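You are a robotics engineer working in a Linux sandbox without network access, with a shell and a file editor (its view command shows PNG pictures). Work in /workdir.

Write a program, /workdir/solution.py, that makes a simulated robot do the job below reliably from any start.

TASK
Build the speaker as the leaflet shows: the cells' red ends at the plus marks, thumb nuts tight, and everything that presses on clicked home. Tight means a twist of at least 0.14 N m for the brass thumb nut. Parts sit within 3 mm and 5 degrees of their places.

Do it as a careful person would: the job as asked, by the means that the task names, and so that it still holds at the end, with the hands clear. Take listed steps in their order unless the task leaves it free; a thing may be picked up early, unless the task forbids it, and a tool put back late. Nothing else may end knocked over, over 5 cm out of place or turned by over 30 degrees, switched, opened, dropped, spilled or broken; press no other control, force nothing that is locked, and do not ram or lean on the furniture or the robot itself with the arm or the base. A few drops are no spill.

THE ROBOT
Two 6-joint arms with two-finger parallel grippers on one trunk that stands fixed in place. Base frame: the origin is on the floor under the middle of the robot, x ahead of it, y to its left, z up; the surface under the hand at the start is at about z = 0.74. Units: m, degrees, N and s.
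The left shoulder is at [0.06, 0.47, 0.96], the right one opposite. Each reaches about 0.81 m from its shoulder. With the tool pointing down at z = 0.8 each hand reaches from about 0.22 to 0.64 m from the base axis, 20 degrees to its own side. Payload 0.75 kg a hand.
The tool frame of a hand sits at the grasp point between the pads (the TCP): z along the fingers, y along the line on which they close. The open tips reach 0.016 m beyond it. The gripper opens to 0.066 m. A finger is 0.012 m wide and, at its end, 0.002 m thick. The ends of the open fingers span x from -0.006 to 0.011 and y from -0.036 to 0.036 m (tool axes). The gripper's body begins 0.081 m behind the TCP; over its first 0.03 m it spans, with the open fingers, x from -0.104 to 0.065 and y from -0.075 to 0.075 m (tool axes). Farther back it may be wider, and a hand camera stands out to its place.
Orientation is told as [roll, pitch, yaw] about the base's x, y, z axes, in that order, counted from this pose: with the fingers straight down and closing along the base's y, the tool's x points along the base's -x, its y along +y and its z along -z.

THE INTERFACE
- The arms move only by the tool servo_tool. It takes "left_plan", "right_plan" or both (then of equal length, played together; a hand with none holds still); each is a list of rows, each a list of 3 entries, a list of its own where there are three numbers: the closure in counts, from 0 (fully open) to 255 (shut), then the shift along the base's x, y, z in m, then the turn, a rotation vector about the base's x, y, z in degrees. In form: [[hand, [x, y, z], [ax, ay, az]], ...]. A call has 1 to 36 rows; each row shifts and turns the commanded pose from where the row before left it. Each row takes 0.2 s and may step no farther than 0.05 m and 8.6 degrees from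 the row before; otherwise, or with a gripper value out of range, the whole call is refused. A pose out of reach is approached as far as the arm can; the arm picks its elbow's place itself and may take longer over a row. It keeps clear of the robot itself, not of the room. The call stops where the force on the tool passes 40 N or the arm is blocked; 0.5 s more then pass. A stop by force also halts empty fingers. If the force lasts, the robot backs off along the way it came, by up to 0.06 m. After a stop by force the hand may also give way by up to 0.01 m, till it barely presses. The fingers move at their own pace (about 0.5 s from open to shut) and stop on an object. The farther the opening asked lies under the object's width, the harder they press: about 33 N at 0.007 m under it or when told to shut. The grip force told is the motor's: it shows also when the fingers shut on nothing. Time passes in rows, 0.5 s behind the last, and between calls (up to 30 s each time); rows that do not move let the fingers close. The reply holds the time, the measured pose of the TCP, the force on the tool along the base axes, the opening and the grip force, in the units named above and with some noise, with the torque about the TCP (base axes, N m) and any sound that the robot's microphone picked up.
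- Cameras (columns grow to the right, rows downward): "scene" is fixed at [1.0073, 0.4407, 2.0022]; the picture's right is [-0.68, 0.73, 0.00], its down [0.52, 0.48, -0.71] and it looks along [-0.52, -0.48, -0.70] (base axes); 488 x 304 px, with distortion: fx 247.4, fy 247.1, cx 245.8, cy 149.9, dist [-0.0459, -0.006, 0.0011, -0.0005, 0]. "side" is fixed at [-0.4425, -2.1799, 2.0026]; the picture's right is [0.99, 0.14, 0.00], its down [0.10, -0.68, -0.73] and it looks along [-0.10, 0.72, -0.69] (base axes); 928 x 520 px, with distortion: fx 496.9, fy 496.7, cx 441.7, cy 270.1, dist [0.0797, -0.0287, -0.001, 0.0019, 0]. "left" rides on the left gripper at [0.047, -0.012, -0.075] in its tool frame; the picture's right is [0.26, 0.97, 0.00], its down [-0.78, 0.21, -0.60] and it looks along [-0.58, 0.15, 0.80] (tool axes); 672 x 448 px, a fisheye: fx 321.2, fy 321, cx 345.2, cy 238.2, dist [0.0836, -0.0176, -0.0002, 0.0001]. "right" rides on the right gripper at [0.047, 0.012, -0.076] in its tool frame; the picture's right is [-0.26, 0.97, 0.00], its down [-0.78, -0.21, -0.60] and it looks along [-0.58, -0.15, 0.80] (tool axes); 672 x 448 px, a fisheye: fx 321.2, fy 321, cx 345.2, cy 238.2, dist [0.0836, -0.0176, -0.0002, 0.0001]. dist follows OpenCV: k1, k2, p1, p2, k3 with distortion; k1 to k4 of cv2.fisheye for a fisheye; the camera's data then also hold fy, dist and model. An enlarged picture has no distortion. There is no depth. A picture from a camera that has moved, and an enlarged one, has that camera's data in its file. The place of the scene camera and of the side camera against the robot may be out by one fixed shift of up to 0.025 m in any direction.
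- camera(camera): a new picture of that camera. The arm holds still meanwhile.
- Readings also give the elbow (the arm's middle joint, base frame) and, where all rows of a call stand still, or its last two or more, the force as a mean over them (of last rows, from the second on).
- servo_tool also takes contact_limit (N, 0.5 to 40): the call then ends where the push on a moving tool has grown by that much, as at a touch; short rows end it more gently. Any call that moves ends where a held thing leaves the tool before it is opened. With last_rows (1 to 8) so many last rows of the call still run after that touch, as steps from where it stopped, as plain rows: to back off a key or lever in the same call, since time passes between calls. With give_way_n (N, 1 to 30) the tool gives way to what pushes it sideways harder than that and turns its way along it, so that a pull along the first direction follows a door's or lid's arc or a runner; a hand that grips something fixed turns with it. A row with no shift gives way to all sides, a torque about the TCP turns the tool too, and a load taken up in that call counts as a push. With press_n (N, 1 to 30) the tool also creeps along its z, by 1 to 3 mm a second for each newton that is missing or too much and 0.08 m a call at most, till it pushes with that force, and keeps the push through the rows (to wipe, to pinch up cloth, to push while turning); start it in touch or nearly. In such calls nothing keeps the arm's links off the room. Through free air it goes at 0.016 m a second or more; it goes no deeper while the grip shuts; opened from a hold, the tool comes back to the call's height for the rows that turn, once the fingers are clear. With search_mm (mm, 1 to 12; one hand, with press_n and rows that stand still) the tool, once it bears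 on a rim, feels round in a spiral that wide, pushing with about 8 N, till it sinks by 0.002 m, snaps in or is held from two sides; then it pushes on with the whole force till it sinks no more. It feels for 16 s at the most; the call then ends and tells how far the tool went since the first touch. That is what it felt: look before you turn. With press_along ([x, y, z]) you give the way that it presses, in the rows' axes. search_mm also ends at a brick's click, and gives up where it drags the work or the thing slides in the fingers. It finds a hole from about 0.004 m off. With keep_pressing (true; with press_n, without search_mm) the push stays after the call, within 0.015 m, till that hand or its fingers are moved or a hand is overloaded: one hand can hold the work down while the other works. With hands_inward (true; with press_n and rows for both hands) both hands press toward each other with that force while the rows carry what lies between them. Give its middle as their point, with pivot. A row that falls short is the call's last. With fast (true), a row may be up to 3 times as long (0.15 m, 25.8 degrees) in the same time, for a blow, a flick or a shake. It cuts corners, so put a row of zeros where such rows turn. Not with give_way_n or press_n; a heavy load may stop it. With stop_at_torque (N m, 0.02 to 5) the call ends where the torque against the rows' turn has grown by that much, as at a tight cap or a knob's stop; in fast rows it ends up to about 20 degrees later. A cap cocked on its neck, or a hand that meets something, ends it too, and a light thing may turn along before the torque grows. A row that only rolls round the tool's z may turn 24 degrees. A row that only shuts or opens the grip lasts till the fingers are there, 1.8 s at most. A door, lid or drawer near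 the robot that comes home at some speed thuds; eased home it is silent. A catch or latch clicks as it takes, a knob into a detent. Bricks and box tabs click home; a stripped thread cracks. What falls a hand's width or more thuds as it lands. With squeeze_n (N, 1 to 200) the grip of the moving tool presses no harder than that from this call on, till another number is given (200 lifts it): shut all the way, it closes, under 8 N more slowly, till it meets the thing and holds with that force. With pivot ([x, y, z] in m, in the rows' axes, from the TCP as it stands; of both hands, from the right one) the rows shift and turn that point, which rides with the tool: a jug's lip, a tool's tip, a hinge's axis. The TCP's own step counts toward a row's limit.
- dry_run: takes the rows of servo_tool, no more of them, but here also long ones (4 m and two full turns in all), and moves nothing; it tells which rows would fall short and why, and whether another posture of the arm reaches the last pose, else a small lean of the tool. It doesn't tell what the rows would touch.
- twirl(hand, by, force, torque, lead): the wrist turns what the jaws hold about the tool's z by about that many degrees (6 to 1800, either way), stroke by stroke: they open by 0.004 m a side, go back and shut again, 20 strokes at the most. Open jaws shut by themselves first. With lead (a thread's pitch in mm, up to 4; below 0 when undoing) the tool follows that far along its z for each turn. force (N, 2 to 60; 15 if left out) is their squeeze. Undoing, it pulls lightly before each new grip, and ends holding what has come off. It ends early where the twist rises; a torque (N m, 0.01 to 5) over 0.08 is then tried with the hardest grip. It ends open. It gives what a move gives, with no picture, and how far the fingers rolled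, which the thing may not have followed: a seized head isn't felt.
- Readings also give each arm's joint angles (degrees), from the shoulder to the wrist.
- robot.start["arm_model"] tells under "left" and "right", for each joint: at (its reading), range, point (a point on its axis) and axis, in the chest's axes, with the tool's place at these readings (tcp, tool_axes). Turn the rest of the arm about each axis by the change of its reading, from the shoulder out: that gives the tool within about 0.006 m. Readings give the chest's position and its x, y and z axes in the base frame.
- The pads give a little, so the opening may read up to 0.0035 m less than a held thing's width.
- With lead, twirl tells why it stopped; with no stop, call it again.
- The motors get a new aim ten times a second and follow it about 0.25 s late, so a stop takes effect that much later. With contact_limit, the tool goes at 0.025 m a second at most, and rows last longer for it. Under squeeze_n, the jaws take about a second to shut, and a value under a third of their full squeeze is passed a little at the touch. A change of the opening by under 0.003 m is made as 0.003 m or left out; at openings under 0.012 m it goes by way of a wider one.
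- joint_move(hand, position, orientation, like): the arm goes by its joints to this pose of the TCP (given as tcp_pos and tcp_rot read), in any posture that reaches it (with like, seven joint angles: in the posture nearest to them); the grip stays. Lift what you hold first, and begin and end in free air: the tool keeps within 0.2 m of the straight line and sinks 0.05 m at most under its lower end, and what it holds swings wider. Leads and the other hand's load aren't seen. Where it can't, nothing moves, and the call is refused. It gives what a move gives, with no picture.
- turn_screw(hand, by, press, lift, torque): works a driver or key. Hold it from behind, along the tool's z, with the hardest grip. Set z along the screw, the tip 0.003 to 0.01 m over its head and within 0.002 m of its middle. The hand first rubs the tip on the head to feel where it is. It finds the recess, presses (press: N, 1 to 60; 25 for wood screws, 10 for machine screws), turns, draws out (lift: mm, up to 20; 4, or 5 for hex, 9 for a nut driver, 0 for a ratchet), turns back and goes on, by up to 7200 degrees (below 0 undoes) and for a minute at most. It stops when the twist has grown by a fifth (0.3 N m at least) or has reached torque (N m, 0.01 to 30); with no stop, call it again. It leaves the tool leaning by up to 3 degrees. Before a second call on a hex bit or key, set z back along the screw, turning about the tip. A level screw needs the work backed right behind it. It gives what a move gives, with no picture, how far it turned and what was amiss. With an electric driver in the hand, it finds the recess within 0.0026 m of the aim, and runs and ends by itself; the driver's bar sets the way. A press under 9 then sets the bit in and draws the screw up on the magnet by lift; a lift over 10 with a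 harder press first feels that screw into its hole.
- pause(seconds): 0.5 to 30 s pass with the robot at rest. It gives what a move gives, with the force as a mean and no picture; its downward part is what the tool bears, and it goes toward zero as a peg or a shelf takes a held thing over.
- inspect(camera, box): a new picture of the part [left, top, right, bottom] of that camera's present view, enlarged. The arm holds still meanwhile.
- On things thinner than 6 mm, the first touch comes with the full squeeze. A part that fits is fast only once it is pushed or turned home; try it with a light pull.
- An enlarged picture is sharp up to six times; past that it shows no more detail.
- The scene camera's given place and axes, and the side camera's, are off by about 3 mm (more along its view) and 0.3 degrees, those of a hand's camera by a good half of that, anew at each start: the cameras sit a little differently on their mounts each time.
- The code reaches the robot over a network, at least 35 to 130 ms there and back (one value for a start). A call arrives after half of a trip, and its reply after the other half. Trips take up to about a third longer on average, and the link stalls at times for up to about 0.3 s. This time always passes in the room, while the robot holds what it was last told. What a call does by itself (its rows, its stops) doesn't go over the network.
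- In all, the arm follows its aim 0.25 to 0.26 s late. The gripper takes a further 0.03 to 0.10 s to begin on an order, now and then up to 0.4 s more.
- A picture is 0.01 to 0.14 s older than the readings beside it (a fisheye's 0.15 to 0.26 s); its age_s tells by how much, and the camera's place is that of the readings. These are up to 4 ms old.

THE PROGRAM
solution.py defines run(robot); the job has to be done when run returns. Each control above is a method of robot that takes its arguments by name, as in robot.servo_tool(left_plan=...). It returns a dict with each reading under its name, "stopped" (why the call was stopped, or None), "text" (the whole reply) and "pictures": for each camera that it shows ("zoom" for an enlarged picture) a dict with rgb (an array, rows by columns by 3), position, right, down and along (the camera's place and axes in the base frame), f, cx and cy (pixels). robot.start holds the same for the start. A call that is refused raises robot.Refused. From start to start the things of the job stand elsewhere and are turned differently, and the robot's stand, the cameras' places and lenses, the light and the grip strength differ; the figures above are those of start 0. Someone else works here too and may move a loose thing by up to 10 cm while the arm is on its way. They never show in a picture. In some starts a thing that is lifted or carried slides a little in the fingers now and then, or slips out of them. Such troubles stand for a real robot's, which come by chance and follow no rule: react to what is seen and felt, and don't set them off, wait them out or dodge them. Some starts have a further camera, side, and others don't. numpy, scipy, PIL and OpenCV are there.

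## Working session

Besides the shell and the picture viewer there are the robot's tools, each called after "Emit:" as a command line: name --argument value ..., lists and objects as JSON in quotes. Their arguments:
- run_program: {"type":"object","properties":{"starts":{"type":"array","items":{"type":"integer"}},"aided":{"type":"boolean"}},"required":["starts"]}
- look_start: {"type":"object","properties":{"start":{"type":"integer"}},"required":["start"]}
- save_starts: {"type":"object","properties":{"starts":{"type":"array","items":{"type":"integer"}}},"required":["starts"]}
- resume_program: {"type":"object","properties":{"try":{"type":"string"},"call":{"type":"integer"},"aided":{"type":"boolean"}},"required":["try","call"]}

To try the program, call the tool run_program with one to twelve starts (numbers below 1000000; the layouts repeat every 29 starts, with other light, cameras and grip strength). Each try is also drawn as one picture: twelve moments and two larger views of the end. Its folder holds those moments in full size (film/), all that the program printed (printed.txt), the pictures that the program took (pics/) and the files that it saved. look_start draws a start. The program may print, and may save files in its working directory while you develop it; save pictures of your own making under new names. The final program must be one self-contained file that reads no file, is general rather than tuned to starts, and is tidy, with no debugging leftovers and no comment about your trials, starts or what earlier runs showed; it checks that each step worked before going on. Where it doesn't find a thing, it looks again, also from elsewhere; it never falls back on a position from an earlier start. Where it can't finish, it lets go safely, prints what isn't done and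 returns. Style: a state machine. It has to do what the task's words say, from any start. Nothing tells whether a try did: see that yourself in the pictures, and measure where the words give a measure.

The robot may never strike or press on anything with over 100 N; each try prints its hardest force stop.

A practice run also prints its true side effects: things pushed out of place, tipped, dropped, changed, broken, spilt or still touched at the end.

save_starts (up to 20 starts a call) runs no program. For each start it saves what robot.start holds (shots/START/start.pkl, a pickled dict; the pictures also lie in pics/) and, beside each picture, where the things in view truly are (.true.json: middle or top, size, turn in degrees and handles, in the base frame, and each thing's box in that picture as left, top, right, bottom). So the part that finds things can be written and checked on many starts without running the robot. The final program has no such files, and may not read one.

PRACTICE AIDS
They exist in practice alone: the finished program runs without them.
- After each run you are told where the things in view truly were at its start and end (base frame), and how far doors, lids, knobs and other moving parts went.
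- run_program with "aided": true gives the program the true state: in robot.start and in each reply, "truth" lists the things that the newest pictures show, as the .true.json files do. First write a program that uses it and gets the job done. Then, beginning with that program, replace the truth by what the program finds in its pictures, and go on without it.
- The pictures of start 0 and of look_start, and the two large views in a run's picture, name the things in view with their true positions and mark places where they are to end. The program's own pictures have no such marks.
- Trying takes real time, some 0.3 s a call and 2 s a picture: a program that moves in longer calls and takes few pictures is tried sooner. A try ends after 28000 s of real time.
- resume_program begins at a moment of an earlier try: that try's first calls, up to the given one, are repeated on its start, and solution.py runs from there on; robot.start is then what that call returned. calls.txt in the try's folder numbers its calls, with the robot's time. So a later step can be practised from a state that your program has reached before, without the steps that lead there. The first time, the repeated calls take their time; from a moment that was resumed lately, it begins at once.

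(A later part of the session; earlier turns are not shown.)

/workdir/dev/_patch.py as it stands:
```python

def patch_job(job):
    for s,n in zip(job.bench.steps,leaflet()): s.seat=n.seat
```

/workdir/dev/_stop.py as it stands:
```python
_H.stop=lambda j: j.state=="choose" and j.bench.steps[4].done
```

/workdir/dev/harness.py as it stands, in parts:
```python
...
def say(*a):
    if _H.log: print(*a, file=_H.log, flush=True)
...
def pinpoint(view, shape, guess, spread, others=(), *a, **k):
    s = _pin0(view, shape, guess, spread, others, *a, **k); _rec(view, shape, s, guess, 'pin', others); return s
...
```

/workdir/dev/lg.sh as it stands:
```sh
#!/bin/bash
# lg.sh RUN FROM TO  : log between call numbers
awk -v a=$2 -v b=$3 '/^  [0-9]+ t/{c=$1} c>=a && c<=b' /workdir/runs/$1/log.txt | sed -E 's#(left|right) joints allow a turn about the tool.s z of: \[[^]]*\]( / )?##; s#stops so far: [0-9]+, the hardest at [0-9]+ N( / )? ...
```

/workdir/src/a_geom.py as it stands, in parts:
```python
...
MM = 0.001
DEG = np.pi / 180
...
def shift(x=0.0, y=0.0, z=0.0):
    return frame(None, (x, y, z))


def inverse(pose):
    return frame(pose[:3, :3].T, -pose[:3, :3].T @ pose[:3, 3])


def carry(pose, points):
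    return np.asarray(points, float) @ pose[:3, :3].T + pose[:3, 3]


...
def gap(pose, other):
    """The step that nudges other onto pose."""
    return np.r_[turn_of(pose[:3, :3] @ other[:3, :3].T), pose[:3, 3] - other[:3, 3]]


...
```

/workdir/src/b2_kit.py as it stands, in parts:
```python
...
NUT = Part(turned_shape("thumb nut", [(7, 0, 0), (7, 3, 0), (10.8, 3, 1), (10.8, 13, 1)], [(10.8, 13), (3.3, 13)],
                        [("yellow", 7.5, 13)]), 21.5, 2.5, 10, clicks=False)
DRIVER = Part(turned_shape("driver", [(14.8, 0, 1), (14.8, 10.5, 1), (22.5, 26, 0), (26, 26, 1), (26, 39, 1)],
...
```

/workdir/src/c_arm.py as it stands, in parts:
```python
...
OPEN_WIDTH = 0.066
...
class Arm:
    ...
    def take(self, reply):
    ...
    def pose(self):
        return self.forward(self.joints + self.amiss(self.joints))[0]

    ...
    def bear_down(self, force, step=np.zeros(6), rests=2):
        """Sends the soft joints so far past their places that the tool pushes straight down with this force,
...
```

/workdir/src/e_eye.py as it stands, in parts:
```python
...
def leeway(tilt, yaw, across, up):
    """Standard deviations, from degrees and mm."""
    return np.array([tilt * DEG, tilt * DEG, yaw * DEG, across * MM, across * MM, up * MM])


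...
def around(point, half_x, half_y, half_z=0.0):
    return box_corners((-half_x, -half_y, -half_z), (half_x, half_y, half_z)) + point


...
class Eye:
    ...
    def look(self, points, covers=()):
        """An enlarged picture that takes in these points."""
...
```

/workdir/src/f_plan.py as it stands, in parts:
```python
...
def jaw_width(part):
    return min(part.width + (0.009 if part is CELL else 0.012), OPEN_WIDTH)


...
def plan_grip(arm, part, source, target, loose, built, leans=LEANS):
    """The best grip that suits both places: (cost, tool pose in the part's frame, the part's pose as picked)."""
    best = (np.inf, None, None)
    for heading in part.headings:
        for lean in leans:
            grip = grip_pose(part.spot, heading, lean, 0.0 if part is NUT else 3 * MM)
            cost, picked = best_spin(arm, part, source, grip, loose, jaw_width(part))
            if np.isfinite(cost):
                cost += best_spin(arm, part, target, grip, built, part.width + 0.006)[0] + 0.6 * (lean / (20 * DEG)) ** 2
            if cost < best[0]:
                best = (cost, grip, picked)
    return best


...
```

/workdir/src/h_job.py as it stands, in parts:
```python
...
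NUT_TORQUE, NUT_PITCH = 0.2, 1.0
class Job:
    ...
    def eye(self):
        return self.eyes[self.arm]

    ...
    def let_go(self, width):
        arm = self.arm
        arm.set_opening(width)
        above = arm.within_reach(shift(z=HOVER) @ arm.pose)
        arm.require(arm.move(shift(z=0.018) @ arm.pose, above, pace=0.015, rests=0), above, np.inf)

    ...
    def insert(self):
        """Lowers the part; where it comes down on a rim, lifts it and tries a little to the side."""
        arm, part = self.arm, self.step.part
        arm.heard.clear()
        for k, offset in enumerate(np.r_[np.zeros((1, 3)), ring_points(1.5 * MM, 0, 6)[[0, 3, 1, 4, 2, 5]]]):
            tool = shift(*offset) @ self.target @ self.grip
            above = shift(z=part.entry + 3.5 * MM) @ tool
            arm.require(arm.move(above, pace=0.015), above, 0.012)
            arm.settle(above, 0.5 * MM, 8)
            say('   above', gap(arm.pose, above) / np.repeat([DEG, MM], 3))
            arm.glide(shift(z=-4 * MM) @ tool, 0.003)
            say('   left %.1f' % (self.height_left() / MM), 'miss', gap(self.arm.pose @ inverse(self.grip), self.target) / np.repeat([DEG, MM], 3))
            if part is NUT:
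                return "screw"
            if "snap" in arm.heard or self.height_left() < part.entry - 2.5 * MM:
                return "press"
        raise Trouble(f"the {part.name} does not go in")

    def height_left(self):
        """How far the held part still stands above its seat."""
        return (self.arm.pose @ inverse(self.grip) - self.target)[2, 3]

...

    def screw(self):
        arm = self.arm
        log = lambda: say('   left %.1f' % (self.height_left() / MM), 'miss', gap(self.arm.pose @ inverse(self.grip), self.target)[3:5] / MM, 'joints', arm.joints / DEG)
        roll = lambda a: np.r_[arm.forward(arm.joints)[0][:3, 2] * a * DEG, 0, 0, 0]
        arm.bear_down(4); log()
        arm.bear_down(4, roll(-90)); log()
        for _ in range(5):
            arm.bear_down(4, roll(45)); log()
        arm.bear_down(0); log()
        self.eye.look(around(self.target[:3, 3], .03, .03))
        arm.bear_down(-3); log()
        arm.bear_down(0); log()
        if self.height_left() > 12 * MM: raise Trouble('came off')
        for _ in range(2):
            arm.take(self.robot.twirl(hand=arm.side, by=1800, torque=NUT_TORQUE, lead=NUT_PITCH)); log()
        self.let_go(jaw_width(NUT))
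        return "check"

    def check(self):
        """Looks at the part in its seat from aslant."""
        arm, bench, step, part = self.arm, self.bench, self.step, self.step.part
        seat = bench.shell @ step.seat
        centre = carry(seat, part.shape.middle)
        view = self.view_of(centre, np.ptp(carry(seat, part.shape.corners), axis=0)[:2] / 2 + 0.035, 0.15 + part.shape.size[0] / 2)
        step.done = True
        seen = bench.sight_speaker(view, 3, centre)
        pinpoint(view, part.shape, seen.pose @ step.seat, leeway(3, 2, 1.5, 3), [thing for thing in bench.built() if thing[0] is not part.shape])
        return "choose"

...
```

```bash
cd /workdir; dev/lg.sh 025_start19 233 330 260 | head -150
```

```text
 234 t320 l n16 d[-196.9 -411.1 52.9] -> p[295.8 32.5 875.4] F[-6.6 10.9 -0.9] T[0.01 -0.15 -0.05] o37.7 g32 
 235 t321 l n4 d[-1.3 -1.9 -32.2] -> p[296.4 27.8 846.8] F[0.2 -0.4 2.3] T[0.37 0.03 -0.05] o37.7 g33 
 view 0 left call 236 (297.8 21.9 846.9 | 0.6 -0.7 -98.7)
 pin front panel s0.63 a0.63 sh0.99 t0.80 (293.5 -88.8 834.3 | -0.7 0.8 -90.8) d[-0.4 -0.35 -0.25 0.05 -0.19 1.06]
 pin shell s0.90 a0.90 sh0.83 t1.00 (290.8 -4.3 743.4 | -0.1 0.4 -90.9) d[0.07 -0.02 0.14 -0.53 -0.07 -0.46]
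STATE insert call 236 step 3 front panel left t321 real12
 237 t324 l n7 d[-2.3 83.2 -17.9] -> p[291.3 110. 821.7] F[5.9 -10.2 -2.1] T[-0.12 0.16 0.] o37.7 g33 
 238 t325 l n2 d[-0.2 6.5 -11.3] -> p[292.1 113.4 819.7] F[-1.5 -1.7 2.8] T[-0.28 -0.03 0.02] o37.7 g33 
 239 t326 l n2 d[1. -4.4 0.8] -> p[291.7 113.3 818.2] F[-3.9 4.1 2.8] T[0.1 0.22 0.06] o37.7 g34 
 240 t327 l n2 d[1.7 0.8 0.5] -> p[292.3 113.5 818.2] F[-2.1 2.1 0.7] T[0.4 0.02 -0.08] o37.7 g33 
 241 t328 l n2 d[0.4 -0.3 -0.1] -> p[292.4 113.4 818.2] F[-3.4 3. 1.2] T[0.35 0.04 -0.07] o37.7 g33 
 above [0.15 -0.03 -0.07 -0.37 0.31 0.36]
 242 t329 l n2 d[-1.4 2. -5.6] -> p[293.9 113.4 816.4] F[-1.1 0.4 7.2] T[0.26 -0.2 -0.15] o37.7 g33 
 243 t330 l n2 d[-0.8 -1.9 -2.1] -> p[294. 113.3 816.4] F[-5.6 8.2 11.9] T[0.14 -0.09 -0.12] o37.7 g32 
 left 16.4 miss [-0.19 -0.14 -0.28 0.75 0.2 16.44]
 244 t331 l n3 d[5.3 -2.1 16.7] -> p[293.5 113.5 816.7] F[4.3 -8.5 -5.7] T[0.42 0.07 -0.1] o37.7 g33 
 245 t332 l n2 d[-2. 2.7 -9.2] -> p[293.7 113.4 816.8] F[-1.2 -1.9 -1.1] T[-0.13 0.03 -0.08] o37.7 g33 
 246 t333 l n2 d[0.6 0.8 0.1] -> p[293.7 113.4 816.8] F[-0.6 -1.7 -1.6] T[-0.12 0.04 -0.06] o37.7 g33 
 247 t334 l n2 d[0.2 0.3 0.] -> p[293.7 113.4 816.8] F[-0.8 -2.5 0.2] T[-0.1 0.1 -0.1] o37.7 g33 
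 248 t335 l n2 d[0.3 0.3 0.] -> p[293.6 113.5 816.8] F[-0.7 -2. -1.1] T[-0.11 0.15 -0.11] o37.7 g33 
 249 t336 l n2 d[0.4 0. -0.4] -> p[293.6 113.4 816.8] F[-2. 0.2 0.8] T[-0.03 0.19 -0.12] o37.7 g33 
 250 t336 l n2 d[0.2 0.4 0.3] -> p[293.8 113.4 816.8] F[-4.5 2.2 0.1] T[-0.28 0.02 -0.15] o37.7 g33 
 251 t337 l n2 d[-0.3 0.2 0.1] -> p[292.8 113.7 816.8] F[-3.1 -0.3 -0.8] T[-0.06 -0.21 -0.2] o37.7 g33 
 252 t338 l n2 d[1.7 0.1 0.6] -> p[293.8 113.6 816.6] F[-0.9 -3.5 0.5] T[0.1 0.24 -0.19] o37.7 g33 
 above [0.02 -0.18 -0.22 -0.25 -0.26 -1.22]
 253 t339 l n2 d[-1. 2.1 -6.] -> p[293.9 113.6 816.4] F[-2.2 -1.8 6.2] T[0.27 0.25 -0.23] o37.7 g33 
 254 t340 l n2 d[0.6 -0.4 -2.5] -> p[294.1 113.5 816.3] F[-2.9 -0.1 12.3] T[0.52 0.07 -0.33] o37.7 g33 
 left 16.3 miss [-0.18 -0.13 -0.26 0.89 0.4 16.33]
 255 t342 l n3 d[-1.9 -6.4 18.2] -> p[293.3 113.9 818.1] F[2.6 -5.7 -5.3] T[0.21 0.18 -0.13] o37.7 g33 
 256 t342 l n2 d[-2.9 0.3 -2.] -> p[292.6 113.9 817.] F[5.5 -10.3 -5.5] T[0.32 0.21 -0.14] o37.7 g34 
 257 t344 l n2 d[-1.6 -1.6 -8.3] -> p[292.6 113.4 816.7] F[-1.4 0.6 1.5] T[0.3 0.13 -0.1] o37.7 g33 
 258 t344 l n2 d[-1.5 -0.5 -0.3] -> p[292. 113. 816.8] F[-4.2 5.9 -0.6] T[-0.01 -0.17 -0.18] o37.7 g33 
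 259 t345 l n2 d[-0.1 -0.4 -0.3] -> p[291.1 113.1 816.7] F[-5.6 7.7 0.6] T[0.01 -0.18 -0.11] o37.7 g33 
 260 t346 l n2 d[1.2 -0.1 4.6] -> p[291.8 112.6 816.5] F[2.4 -3.4 -3.5] T[0.28 0.2 0.08] o37.7 g33 
 above [0.18 0.01 0.32 0.32 0.24 -1.33]
 261 t348 l n2 d[-2. 1.8 -10.4] -> p[292.7 112.4 813.5] F[1.7 -0.5 2.3] T[0.36 0.03 -0.05] o37.7 g33 
 262 t348 l n2 d[-1.1 -0.6 -2.8] -> p[292.2 112.2 811.] F[1.1 0.2 3.] T[0.4 0.03 -0.05] o37.7 g33 
 263 t349 l n2 d[-0.3 0.6 -3.] -> p[292.7 112.3 809.1] F[-0.5 2.3 4.6] T[-0.2 0.11 -0.07] o37.7 g33 
 264 t350 l n2 d[-1.2 0.1 -3.] -> p[292.8 112. 806.3] F[0.3 1.7 5.5] T[-0.32 0.21 0.04] o37.7 g33 
 265 t351 l n2 d[-1.3 0.2 -3.] -> p[292.6 112.2 804.3] F[-2. 6. 6.3] T[-0.6 -0.11 0.05] o37.7 g34 
 266 t352 l n2 d[-0.3 -1.8 -1.3] -> p[292.6 112.1 804.2] F[-3.7 9.3 10.2] T[-0.54 -0.03 0.05] o37.7 g34 
 left 4.4 miss [-0.27 -0.2 0.1 0.14 -1.18 4.44]
STATE press call 266 step 3 front panel left t352 real72
 267 t353 l n3 d[0.4 4.5 -2.3] -> p[292.6 112.2 804.2] F[0.9 1.4 11.9] T[-0.13 -0.04 -0.03] o37.7 g32 
 left 4.4
 268 t355 l n5 d[3.4 -5.2 10.4] -> p[292.6 112.1 804.2] F[-0.5 2.1 -1.3] T[-0.22 -0.22 0.03] o37.7 g33 
 left 4.4 miss [-0.24 -0.15 0.12 0.16 -1.17 4.39]
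 269 t357 l n4 d[0. 0. 0.] -> p[292.1 111.7 804.2] F[-1.7 2.8 -1.3] T[-0.15 -0.18 -0.05] o46.7 g0 
 270 t358 l n4 d[1.6 -2.4 51.2] -> p[291.7 111.4 846.1] F[0.6 -1. -6.2] T[-0.09 -0.17 -0.07] o46.7 g0 
STATE check call 270 step 3 front panel left t358 real80
 271 t361 l n12 d[8. -106.9 134.3] -> p[303. 0.1 989.1] F[-7. 15. -4.8] T[-0.15 -0.13 0.03] o46.7 g0 
 view 1 left call 272 (303.9 -4.7 988.0 | 0.8 -4.3 -95.5)
 pin front panel s0.97 a0.97 sh2.09 t1.00 (292.6 -2.4 787.0 | -0.1 0.5 -90.8) d[-0.04 -0.01 0.08 1.81 1.56 -2.29]
 pin front panel s0.97 a0.97 sh1.98 t1.00 (292.6 -2.4 786.9 | -0.0 0.5 -90.8) d[-0.07 0.08 0. 0. 0.04 -0.13]
STATE choose call 272 step 3 front panel left t361 real83
 plan left lean 0 spot None
STATE pick call 272 step 4 thumb nut left t361 real83
 273 t363 l n4 d[0. 0. 0.] -> p[303.1 -0.3 988.8] F[-6.2 9.5 -2.4] T[-0.14 -0.1 0.] o33.7 g0 
 274 t365 l n8 d[31. 218.5 -112.7] -> p[330.5 218.1 875.4] F[7.9 -6.9 -2.7] T[0.13 0.15 -0.03] o33.7 g0 
 275 t366 l n6 d[-2. 1.1 -78.4] -> p[329. 218.9 805.5] F[0.6 0.3 3.7] T[0.12 0.17 0.02] o33.7 g0 
 view 2 left call 276 (334.0 213.3 808.5 | 0.0 0.0 -141.6)
 pin thumb nut s0.99 a0.99 sh1.00 t1.00 (327.9 218.4 747.5 | -0.2 0.2 -40.0) d[-0.19 -0.16 -0. -0.41 0.25 4.01]
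 277 t368 l n4 d[5.2 -5.7 12.5] -> p[329.5 217.7 806.7] F[0.3 -0.5 -6.8] T[-0.08 -0.2 -0.11] o33.7 g0 
 view 3 left call 278 (334.2 212.2 809.9 | -0.2 -0.1 103.8)
 pin thumb nut s1.00 a1.00 sh1.00 t1.00 (327.7 218.4 747.6 | -0.3 0.3 -40.0) d[-0.11 -0.09 -0. -0.2 -0.06 0.12]
 279 t370 l n4 d[-12.8 10.4 -39.3] -> p[323.4 223.5 778.9] F[0.8 -0.3 4.5] T[0.14 0.16 0.01] o33.7 g0 
 280 t370 l n2 d[0.1 1.1 0.3] -> p[322.3 225.5 777.2] F[-1.8 2.7 1.6] T[-0.2 -0.08 0.07] o33.7 g0 
 281 t371 l n2 d[-1.2 1. -8.] -> p[321. 225.1 770.1] F[-1.5 0.9 3.7] T[-0.1 -0.1 0.02] o33.7 g0 
 282 t372 l n2 d[3.9 -1.7 -6.2] -> p[320.6 225.3 762.4] F[-4.4 4.3 3.3] T[0.1 0.19 0.08] o33.7 g0 
 283 t373 l n2 d[0.7 0.7 0.7] -> p[322.2 225.6 762.5] F[-3.9 4.4 2.5] T[-0.1 -0.04 0.04] o33.7 g0 
 284 t375 l n4 d[0. 0. 0.] -> p[322.5 225.5 762.5] F[-3.1 1.8 1.7] T[0.01 0.1 0.09] o20.8 g33 
 285 t376 l n5 d[3.7 -4.8 53.3] -> p[325.1 224.8 807.4] F[1.1 0.2 -6.3] T[-0.21 -0.11 0.08] o20.8 g33 
STATE place call 285 step 4 thumb nut left t376 real96
 286 t378 l n6 d[-72.4 -112.7 56.8] -> p[256.2 110.9 871.2] F[-3.8 7.4 0.6] T[-0.15 -0.13 -0.02] o20.8 g33 
 287 t380 l n4 d[-1.9 2.2 -27.5] -> p[256.9 109.8 847.2] F[-0.1 -1.2 3.] T[0.15 0.16 0.04] o20.8 g33 
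 view 4 left call 288 (258.6 104.0 849.6 | 0.2 -0.4 -60.0)
 pin thumb nut s0.98 a0.98 sh0.79 t1.00 (259.3 103.3 832.4 | -0.5 1.2 -60.9) d[-0.77 -0.11 -0. 0.73 -0.86 1.43]
 pin front panel s0.72 a0.72 sh0.59 t1.00 (292.0 -4.7 792.6 | -0.2 0.6 -90.8) d[-0.22 -0.1 0.04 1.2 -0.7 3.26]
 pin stud s0.57 a0.57 sh1.00 t1.00 (252.7 113.1 795.2 | -0.2 0.6 -90.8) d[0. -0. 0. 0.13 0.16 0.01]
 289 t381 l n4 d[-7. 10.1 -17.4] -> p[250.2 119.6 830.] F[0.5 0. 3.3] T[0.03 0.02 -0.04] o20.8 g33 
 view 5 left call 290 (252.3 114.1 832.7 | -0.1 0.2 -66.1)
 pin thumb nut s0.98 a0.98 sh0.81 t1.00 (252.9 113.5 815.3 | -0.1 0.5 -60.8) d[0.11 0.02 0. 0.05 -0. -0.15]
 pin front panel s1.00 a1.00 sh0.33 t0.70 (292.1 -4.6 793.1 | -0.3 0.8 -90.8) d[-0.17 -0.11 -0.01 0.17 0.06 0.47]
STATE insert call 290 step 4 thumb nut left t381 real103
 291 t382 l n2 d[0.2 0.2 -6.8] -> p[250. 119.4 822.6] F[0.8 -1.1 3.3] T[0.16 0.1 0.] o20.8 g32 
 292 t383 l n2 d[2.2 -0.7 7.7] -> p[249.5 121.7 819.9] F[4.2 -5.3 -5.3] T[-0.18 0.01 0.07] o20.8 g33 
 293 t384 l n2 d[0. -2.1 -0.6] -> p[248.9 121.3 820.] F[0.7 -0.6 -4.7] T[-0.1 -0.13 -0.06] o20.8 g33 
 294 t385 l n2 d[1.7 -0.6 2.] -> p[249.5 121.7 820.6] F[-0.2 0.3 -5.7] T[-0.22 -0.01 0.08] o20.8 g32 
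 295 t386 l n2 d[-0.9 -0.8 -2.7] -> p[250. 119.5 821.8] F[-1.5 2. -2.5] T[0.03 -0.07 -0.06] o20.8 g33 
 296 t387 l n2 d[-0.3 2.8 2.1] -> p[250.1 119.5 821.9] F[4.1 -6.8 -3.9] T[-0.01 0.07 0.04] o20.8 g32 
 297 t388 l n2 d[-0.9 1.8 -2.2] -> p[249.8 121.7 821.1] F[2.6 -3.6 -4.] T[-0.22 -0.05 0.07] o20.8 g33 
 298 t389 l n2 d[0.8 -3.6 -1.2] -> p[249.2 120.9 821.3] F[-0.7 0.3 -2.1] T[0.25 0.05 -0.07] o20.8 g33 
 299 t390 l n2 d[0.7 0.9 -2.1] -> p[249.8 119.8 821.1] F[1.1 -1.1 0.3] T[0.22 0.06 -0.05] o20.8 g33 
 above [-0.27 -0.09 -0.09 -0.21 -0.9 -2.04]
 300 t391 l n2 d[-1. 2.8 -5.3] -> p[250.2 120.1 819.4] F[0.1 0.5 2.5] T[0.02 0.06 0.08] o20.8 g33 
 301 t392 l n2 d[-1.3 0.5 -3.2] -> p[249.8 120.5 817.4] F[-0.6 -1.1 3.4] T[0.14 0.18 0.04] o20.8 g33 
 302 t393 l n2 d[1.4 -1.7 -1.8] -> p[249.4 120.5 815.1] F[-2.9 4.6 6.9] T[0.09 -0.03 -0.05] o20.8 g33 
 303 t394 l n2 d[-0.1 2.5 -4.2] -> p[249.4 120.5 815.1] F[-1. 0.8 15.7] T[0.18 0.18 0.1] o20.8 g33 
 left 5.5 miss [-0.11 0. -0.08 -0.55 -0.33 5.48]
STATE screw call 303 step 4 thumb nut left t394 real121
 304 t395 l n3 d[-3.3 1.3 0.3] -> p[249.4 120.6 815.1] F[0. -1.3 11.9] T[0.07 0.03 -0.01] o20.8 g33 
 left 5.5 miss [-0.55 -0.24] joints [61.47 24.04 106.51 0.17 51.49 2.81]
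 305 t398 l n14 d[-0.1 0.1 0.] -> p[240.5 118.2 812.6] F[0.6 -0.7 -0.4] T[0.13 0.08 0.02] o0.0 g26 stopped in row 13 (left hand): the held thing left the tool; the commanded pose is now the measured one
 left 2.9 miss [-9.61 -1.01] joints [63.2 24.79 105.86 -0.87 52.78 93.52]
 306 t401 l n8 d[-2.5 4.6 -8.6] -> p[237.2 119.4 810.] F[-2.7 1.1 6.8] T[-0.06 -0.18 -0.05] o0.0 g26 
 left 0.3 miss [-12.84 -0.43] joints [63.18 25.13 105.94 0.03 53.12 48.02]
 307 t403 l n8 d[-3.2 1.2 -2.5] -> p[233.2 123.3 804.6] F[-4.3 5.5 2.8] T[-0.2 -0.2 -0.06] o0.0 g26 
 left -5.2 miss [-17.44 3.07] joints [62.94 26.05 105.82 1.24 54.21 2.13]
 308 t405 l n8 d[-3.8 3.8 -5.2] -> p[231.2 128.5 798.3] F[-4.2 7. 2.] T[-0.12 -0.18 -0.09] o0.0 g26 
 left -11.6 miss [-20.46 8.5] joints [62.53 27.55 104.99 1.92 56.3 -43.78]
 309 t407 l n8 d[-1.9 5.1 -6.1] -> p[230.8 141.2 798.4] F[-10.2 21.3 24.] T[-0.7 -0.66 0.48] o0.0 g26 
 left -11.4 miss [-21.79 22.35] joints [61.74 28.17 104.48 1.71 60.17 -86.09]
 310 t409 l n8 d[-0.3 12.4 0.4] -> p[244.4 155. 800.8] F[-0.6 16.9 19.8] T[-0.86 -0.23 0.45] o0.0 g25 
 left -8.9 miss [-8.33 37.5] joints [59.52 28.52 103.72 0.24 63.01 -128.79]
 311 t411 l n6 d[15.6 9.5 10.3] -> p[243.9 155.3 802.8] F[-2.8 6.7 2.1] T[-0.15 -0.14 -0.07] o0.0 g26 
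 left -6.9 miss [-8.99 38.27] joints [59.82 29.1 102.49 -0.26 65.2 -128.6]
 view 6 left call 312 (248.3 148.1 804.5 | -6.7 12.5 67.5)
 313 t412 l n4 d[1.1 -2.4 8.] -> p[246. 154.6 809.4] F[-2.3 5.2 -0.6] T[-0.22 -0.02 0.07] o0.0 g26 
 left -0.4 miss [-7. 37.97] joints [59.81 29.1 101.08 -0.71 67.57 -127.99]
 314 t414 l n3 d[-0.9 1.7 1.] -> p[245.7 154.9 812.3] F[-4.3 8. 1.7] T[-0.23 -0.05 0.05] o0.0 g26 
 left 2.5 miss [-7.51 38.74] joints [59.95 29.69 99.72 -0.93 69.98 -127.59]
 315 t416 twirl l n0 d {'by': 1800, 'torque': 0.2, 'lead': 1.0}-> p[245.8 154.7 812.3] F[-1.7 3.4 1.6] T[-0.1 0.05 0.06] o0.0 g26 fingers rolled: 0.0 / strokes: 0 / stopped: the jaws are shut, and hold nothing
 left 2.5 miss [-7.41 38.54] joints [59.96 29.7 99.68 -0.93 69.97 -127.59]
 316 t418 twirl l n0 d {'by': 1800, 'torque': 0.2, 'lead': 1.0}-> p[245.8 154.6 812.3] F[-1.1 1.9 2.] T[-0.05 0.01 0.11] o0.0 g26 fingers rolled: 0.0 / strokes: 0 / stopped: the jaws are shut, and hold nothing
 left 2.5 miss [-7.42 38.45] joints [59.96 29.71 99.67 -0.93 69.97 -127.59]
 317 t419 l n4 d[0. 0. 0.] -> p[248. 156.9 814.9] F[-0.7 1.2 0.8] T[0.16 -0.02 -0.09] o14.3 g0 stopped in row 1 (left hand): the force on the tool passed its limit at 40 N (the readings are from after the stop); the commanded pose is now the measured one
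 318 t420 l n4 d[1. -2.3 53.3] -> p[246.3 156.3 858.] F[1.2 -0.6 -6.1] T[-0.17 -0.07 0.] o33.4 g0 
STATE check call 318 step 4 thumb nut left t420 real161
 319 t425 l n21 d[31.2 -62.1 23.2] -> p[276.4 93.1 883.4] F[-1.4 1.4 -1.1] T[0.2 0.01 -0.04] o33.4 g0 
 view 7 left call 320 (278.1 88.1 884.8 | -0.0 2.5 -117.2)
 pin front panel s0.22 a0.22 sh0.84 t1.00 (292.7 -5.2 791.6 | -0.2 0.8 -90.7) d[0.01 0.06 0.12 0.58 -0.62 -1.5]
 pin thumb nut s0.18 a0.29 sh1.00 t0.33 (254.2 114.8 793.0 | 0.6 2.7 -90.7) d[-1.86 0.8 -0.03 1.12 2.46 -0.77]
STATE choose call 320 step 4 thumb nut left t425 real165
!! Not done: thumb nut, thumb nut, thumb nut, driver, driver, grille, grille, tweeter, tweeter, volume knob, green cap, white cap, orange cap
!! calls 320 pics 8 sim 425 real 165
```

```bash
cd /workdir; cat dev/sub.py; python3 - <<'E'
import sys; sys.path.insert(0,'dev')
from sub import *
s=open('src/h_job.py').read()
s=s.replace('''            if part is NUT:
                return "screw"
            if "snap" in arm.heard or self.height_left() < part.entry - 2.5 * MM:
                return "press"''','''            if "snap" in arm.heard or self.height_left() < part.entry - 2.5 * MM:
                return "screw" if part is NUT else "press"''')
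a=s.index('    def screw(self):'); b=s.index('    def check(self):')
s=s[:a]+'''    def screw(self):
        arm = self.arm
        def log():
            view = self.eye.look(around(self.target[:3, 3], .03, .03, .015))
            seen = pinpoint(view, NUT.shape, shift(z=3 * MM) @ self.target, leeway(1, 1, 1, 3))
            say('   nut over seat', gap(seen.pose, self.target)[3:] / MM, 'in tool', carry(inverse(arm.pose), seen.pose[:3, 3]) / MM, 'joints', arm.joints / DEG)
        arm.bear_down(1); log()
        for by in (360, 720, 1800, 1800):
            arm.take(self.robot.twirl(hand=arm.side, by=by, torque=NUT_TORQUE, lead=NUT_PITCH))
            arm.closure = int(round(255 * (1 - arm.opening / OPEN_WIDTH)))
            log()
            if "nothing" in arm.reply["text"]: break
        self.let_go(jaw_width(NUT))
        return "check"

'''+s[b:]
open('src/h_job.py','w').write(s)
s=open('src/f_plan.py').read()
s=s.replace("0.0 if part is NUT else 3 * MM","1.2 * MM if part is NUT else 3 * MM")
open('src/f_plan.py','w').write(s)
s=open('src/b2_kit.py').read()
s=s.replace("21.5, 2.5, 10, clicks=False","21.5, 2.0, 10, clicks=False")
open('src/b2_kit.py','w').write(s)
E
./build.sh 900 dev/harness.py dev/_stop.py dev/_res.py dev/_patch.py
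```

```text
def sub(f,a,b):
    f='/workdir/src/'+f if '/' not in f else f
    s=open(f).read(); assert s.count(a)>=1,(f,a[:60]); open(f,'w').write(s.replace(a,b,1))
def block(f,start,end,new):
    f='/workdir/src/'+f if '/' not in f else f
    s=open(f).read(); i=s.index(start); j=s.index(end,i+1) if end else len(s); open(f,'w').write(s[:i]+new+s[j:])
1826 solution.py
```

Emit:
resume_program --try "018_start19" --call 233

```text
start 19: the program ran to its end; ended at 647 s after 70 calls; force stops 0; side effects: none; picture: runs/026_start19/film.png
truly, at the start (base frame, m): speaker shell middle [0.473, -0.011, 0.77], turned -86.0 degrees; amplifier board middle [0.305, 0.396, 0.77], turned -48.0 degrees; speaker front panel middle [0.499, 0.328, 0.76], turned -84.0 degrees; speaker driver middle [0.542, -0.258, 0.763], turned -89.0 degrees; speaker driver middle [0.543, -0.378, 0.763], turned -89.0 degrees; lithium cell middle [0.429, 0.251, 0.753], turned -84.0 degrees; lithium cell middle [0.381, 0.246, 0.753], turned -84.0 degrees; brass thumb nut middle [0.309, 0.336, 0.75], turned 96.0 degrees; brass thumb nut middle [0.315, 0.278, 0.75], turned 96.0 degrees; brass thumb nut middle [0.321, 0.221, 0.75], turned 96.0 degrees; round grille middle [0.457, -0.259, 0.752], turned 91.0 degrees; tweeter middle [0.399, -0.224, 0.755], turned 97.0 degrees; round grille middle [0.458, -0.379, 0.752], turned 91.0 degrees; tweeter middle [0.391, -0.39, 0.755], turned 91.0 degrees; volume knob middle [0.391, -0.32, 0.753], turned 91.0 degrees; green button cap middle [0.338, -0.376, 0.751], turned 91.0 degrees
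truly, at the end (base frame, m): speaker shell middle [0.275, -0.002, 0.77], turned -85.0 degrees; amplifier board middle [0.275, -0.002, 0.784], turned -85.0 degrees; speaker front panel middle [0.275, -0.002, 0.788], turned -85.0 degrees; speaker driver middle [0.542, -0.258, 0.763], turned -89.0 degrees; speaker driver middle [0.543, -0.378, 0.763], turned -89.0 degrees; lithium cell middle [0.258, -0.003, 0.759], turned -86.0 degrees; brass thumb nut middle [0.317, 0.28, 0.75], turned 97.0 degrees; brass thumb nut middle [0.225, 0.111, 0.8], turned 58.0 degrees; round grille middle [0.457, -0.259, 0.752], turned 91.0 degrees; tweeter middle [0.399, -0.224, 0.755], turned 97.0 degrees; round grille middle [0.458, -0.379, 0.752], turned 91.0 degrees; tweeter middle [0.391, -0.39, 0.755], turned 91.0 degrees; volume knob middle [0.391, -0.32, 0.753], turned 91.0 degrees; green button cap middle [0.338, -0.376, 0.751], turned 91.0 degrees; white button cap middle [0.345, -0.242, 0.751], turned 166.0 degrees; orange button cap middle [0.338, -0.321, 0.751], turned 91.0 degrees
Not done: thumb nut, thumb nut, thumb nut, driver, driver, grille, grille, tweeter, tweeter, volume knob, green cap, white cap, orange cap
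calls 303 pics 11 sim 647 real 540
```

```bash
cd /workdir; ls runs | tail -3; dev/lg.sh 026_start19 236 330 330 | grep -v "^ 2[3-7][0-9] t" | head -90
```

```text
024_start19
025_start19
026_start19
 above [-0.03 0.1 0.1 -0.37 0.2 -0.41]
 left 2.0 miss [-0.19 -0.19 0.03 0.5 -0.69 2.01]
STATE press call 249 step 3 front panel left t335 real41
 left 2.0
 left 1.9 miss [-0.09 -0.21 0.09 0.62 -0.49 1.91]
STATE check call 253 step 3 front panel left t341 real57
 view 1 left call 255 (305.4 -2.4 988.6 | 0.8 -4.5 -96.4)
 pin front panel s0.96 a0.96 sh2.09 t1.00 (292.0 -1.5 787.4 | -0.1 0.4 -90.7) d[0.01 0.03 0.13 1.3 2.4 -1.9]
 pin front panel s0.97 a0.97 sh1.97 t1.00 (292.0 -1.5 787.3 | 0.2 0.4 -90.7) d[-0. 0.24 -0.02 0.01 -0. -0.12]
STATE choose call 255 step 3 front panel left t344 real60
 plan left lean 0 spot None
STATE pick call 255 step 4 thumb nut left t344 real60
 view 2 left call 259 (335.7 213.4 807.3 | 0.1 -0.1 -75.8)
 pin thumb nut s0.99 a0.99 sh1.00 t1.00 (327.7 218.6 747.4 | -0.2 0.2 -40.0) d[-0.23 -0.14 -0. -0.59 0.38 3.9]
STATE place call 266 step 4 thumb nut left t358 real78
 view 3 left call 269 (259.3 102.5 847.7 | 0.6 -0.8 -47.3)
 pin thumb nut s1.00 a1.00 sh0.79 t1.00 (260.3 101.2 831.6 | -0.9 1.5 -60.4) d[-1. -0.4 -0.01 2.08 -3.28 1.41]
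 pin front panel s0.88 a0.88 sh0.61 t1.00 (291.7 -3.6 792.2 | -0.3 0.7 -90.8) d[-0.28 -0.17 0.06 0.98 0.3 2.87]
 pin stud s0.52 a0.52 sh1.00 t1.00 (252.5 114.4 794.6 | -0.3 0.7 -90.8) d[0. -0.02 0. 0.2 0.39 -0.01]
 view 4 left call 271 (251.7 115.7 830.6 | 0.1 -0.1 6.1)
 pin thumb nut s0.98 a0.98 sh0.79 t1.00 (252.7 114.5 814.3 | -0.3 0.7 -61.0) d[0.07 0.07 -0. 0.08 -0.08 -0.27]
 pin front panel s0.96 a0.96 sh0.31 t0.70 (291.5 -3.9 792.6 | -0.3 0.8 -90.8) d[-0.14 -0.05 -0.04 -0.19 -0.3 0.47]
STATE insert call 271 step 4 thumb nut left t362 real85
 above [0.05 0.1 0.02 -0.3 0.11 0.14]
 left 10.5 miss [-0.24 -0.11 0.13 0.03 -0.68 10.48]
 280 t371 l n2 d[-0.7 0.5 0.6] -> p[250.1 122.2 820.1] F[1.3 -5.9 -0.7] T[0.23 0.04 -0.07] o20.8 g33 
 281 t372 l n2 d[0.2 1.3 -0.1] -> p[250.8 122.8 820.] F[1.6 -2.8 -1.8] T[-0.2 -0.02 0.09] o20.8 g33 
 above [-0.04 -0.16 -0.07 0.31 -0.16 -1.63]
 282 t373 l n2 d[-1.8 1.1 -6.] -> p[250.1 122.8 818.8] F[0. -0.3 2.8] T[0.24 0.03 -0.04] o20.8 g32 
 283 t374 l n2 d[2. -2.2 -1.4] -> p[250.1 122.8 818.4] F[-3.9 9.7 8.3] T[-0.17 -0.12 -0.05] o20.8 g33 
 left 10.3 miss [-0.17 -0.08 -0.07 0.96 0.52 10.29]
 284 t376 l n3 d[-2.7 -4.9 17.2] -> p[246.6 122.1 821.7] F[0.7 -2. -6.3] T[-0.03 -0.11 -0.07] o20.8 g33 
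 285 t376 l n2 d[1.8 2.5 -9.4] -> p[248.3 121.2 821.8] F[-3.5 4.5 2.2] T[0.15 0.11 0.04] o20.8 g33 
 above [-0.15 -0.11 0.23 0.36 -0.25 0.16]
 286 t377 l n2 d[-3.2 2. -4.7] -> p[248.2 120.5 820.3] F[0.3 1.5 2.9] T[-0.04 0.07 0.09] o20.8 g33 
 287 t378 l n2 d[0.4 1.4 -3.] -> p[247.9 121. 818.3] F[-2.8 3.4 5.] T[-0.21 -0.09 0.03] o20.8 g32 
 288 t379 l n2 d[0.9 -1.5 -1.9] -> p[247.9 121. 814.6] F[0.3 1.9 3.3] T[0.02 0.28 0.05] o20.8 g33 
 289 t380 l n2 d[-1.6 2.9 -4.9] -> p[247.9 121. 814.6] F[-0.3 1.8 11.4] T[0.12 0.16 0.03] o20.8 g33 
 left 6.5 miss [0.1 -0.03 -0.08 -1.3 -1.28 6.46]
STATE screw call 289 step 4 thumb nut left t380 real112
 290 t382 l n4 d[0.8 -2.9 6.1] -> p[247.9 121.1 814.6] F[-1.6 4. 1.7] T[-0.39 0.08 0.04] o20.8 g33 
 view 5 left call 291 (250.5 114.8 817.3 | 0.2 -0.0 59.5)
 pin thumb nut s1.00 a1.00 sh0.81 t1.00 (251.7 113.4 800.9 | -0.2 0.8 -60.8) d[0.04 0.11 -0. -0.74 -0.74 3.19]
 nut over seat [-0.74 -0.74 6.19] in tool [-1.71 0.27 16.33] joints [61.65 23.95 106.86 -0.12 51.31 3.27]
 292 t447 twirl l n0 d {'by': 360, 'torque': 0.2, 'lead': 1.0}-> p[248.4 121. 809.1] F[1.9 -5. 0.2] T[0.13 0.03 -0.03] o65.9 g0 fingers rolled: 288.0 / strokes: 4
 view 6 left call 293 (252.0 114.1 811.6 | 1.2 -0.0 -151.6)
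 pin thumb nut s0.79 a0.99 sh1.00 t0.50 (253.1 113.2 799.7 | 0.2 0.8 -60.8) d[-0.02 0.49 -0.01 0.69 -0.91 1.98]
 nut over seat [0.69 -0.91 4.98] in tool [1.17 0.31 11.91] joints [61.95 24.56 107.21 -1.34 49.78 -145.56]
 294 t512 twirl l n0 d {'by': 720, 'torque': 0.2, 'lead': 1.0}-> p[245.3 119.3 809.5] F[0. 0.9 3.4] T[0.2 -0.03 -0.03] o66.0 g0 fingers rolled: 120.0 / strokes: 3
 view 7 left call 295 (248.6 111.7 812.1 | 2.0 0.3 -98.1)
 pin thumb nut s0.25 a0.25 sh1.00 t0.83 (250.1 113.3 796.5 | -0.8 0.7 -60.8) d[0.12 -0.44 0.01 -2.35 -0.8 -1.28]
 nut over seat [-2.35 -0.8 1.72] in tool [-0.97 -1.55 15.74] joints [62.95 24.57 107.08 -2.46 49.9 -175.65]
 296 t578 twirl l n0 d {'by': 1800, 'torque': 0.2, 'lead': 1.0}-> p[240.4 122.7 811.2] F[1.7 -4. -0.2] T[0.21 0.07 0.04] o66.0 g0 fingers rolled: 235.0 / strokes: 5
 view 8 left call 297 (243.8 115.7 813.9 | 1.3 0.4 -104.4)
 pin thumb nut s0.42 a0.44 sh1.00 t0.67 (250.7 114.0 799.1 | -0.6 0.4 -60.8) d[0.45 -0.33 0.01 -1.67 -0.11 1.39]
 nut over seat [-1.67 -0.11 4.39] in tool [6.06 -3.07 14.94] joints [63.03 23.72 108.15 -1.74 50.04 -155.29]
 298 t640 twirl l n0 d {'by': 1800, 'torque': 0.2, 'lead': 1.0}-> p[246.8 114.8 809.2] F[-1.1 2.5 2.2] T[-0.08 0.05 0.03] o0.0 g26 fingers rolled: 129.0 / strokes: 2 / stopped: the grip shut on nothing
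 view 9 left call 299 (249.8 108.2 811.4 | 1.5 0.2 -169.9)
 pin thumb nut s0.49 a0.52 sh0.28 t0.70 (252.3 113.7 798.9 | -0.3 0.2 -60.8) d[0.65 -0.02 0. -0.1 -0.38 1.18]
 nut over seat [-0.1 -0.38 4.18] in tool [2.7 -5.25 12.56] joints [62.82 25.21 106.09 -1.9 50.34 -108.01]
 300 t642 l n4 d[0. 0. 0.] -> p[246.3 114.8 809.] F[0.7 -1.8 1.5] T[0.19 0.02 -0.07] o33.1 g0 
 301 t643 l n4 d[1.6 -4.2 53.4] -> p[246.7 114.6 851.2] F[0.2 -1.7 -5.2] T[-0.12 -0.16 -0.06] o33.0 g0 
STATE check call 301 step 4 thumb nut left t643 real536
 302 t647 l n19 d[30.2 -15.7 18.8] -> p[276.6 95.8 879.5] F[-3.2 4.8 2.3] T[0.21 0.08 -0.03] o33.0 g0 
 view 10 left call 303 (278.5 90.5 880.9 | 0.2 2.6 -128.0)
 pin front panel s0.09 a0.09 sh0.83 t1.00 (291.4 -3.6 793.3 | -0.3 0.8 -90.8) d[-0.01 -0.01 0.04 -0.09 0.32 0.69]
 pin thumb nut s0.07 a0.25 sh1.00 t0.00 (251.8 113.8 795.2 | -0.7 0.7 -90.8) d[0.15 -0.37 0.01 -0.24 -0.19 -0.24]
STATE choose call 303 step 4 thumb nut left t647 real540
!! Not done: thumb nut, thumb nut, thumb nut, driver, driver, grille, grille, tweeter, tweeter, volume knob, green cap, white cap, orange cap
!! calls 303 pics 11 sim 647 real 540
```

```bash
cd /workdir; timeout 100 python3 dev/vw.py 026_start19 "[4,5,6,7,8,9,10]" 420 4 nofit; ls runs/026_start19; tail -8 runs/026_start19/calls.txt; cat runs/026_start19/printed.txt | tail -5
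```

```text
calls.txt
film
film.png
log.txt
pics
printed.txt
snap_0233_place.pkl
snap_0236_insert.pkl
snap_0249_press.pkl
snap_0253_check.pkl
snap_0255_choose.pkl
snap_0255_pick.pkl
snap_0266_place.pkl
snap_0271_insert.pkl
snap_0289_screw.pkl
snap_0301_check.pkl
snap_0303_choose.pkl
solution.py
views.pkl
296 578.0 s twirl
297 578.0 s inspect
298 639.8 s twirl
299 639.9 s inspect
300 641.6 s servo_tool
301 642.9 s servo_tool
302 647.3 s servo_tool
303 647.4 s inspect
Not done: thumb nut, thumb nut, thumb nut, driver, driver, grille, grille, tweeter, tweeter, volume knob, green cap, white cap, orange cap
calls 303 pics 11 sim 647 real 540
```

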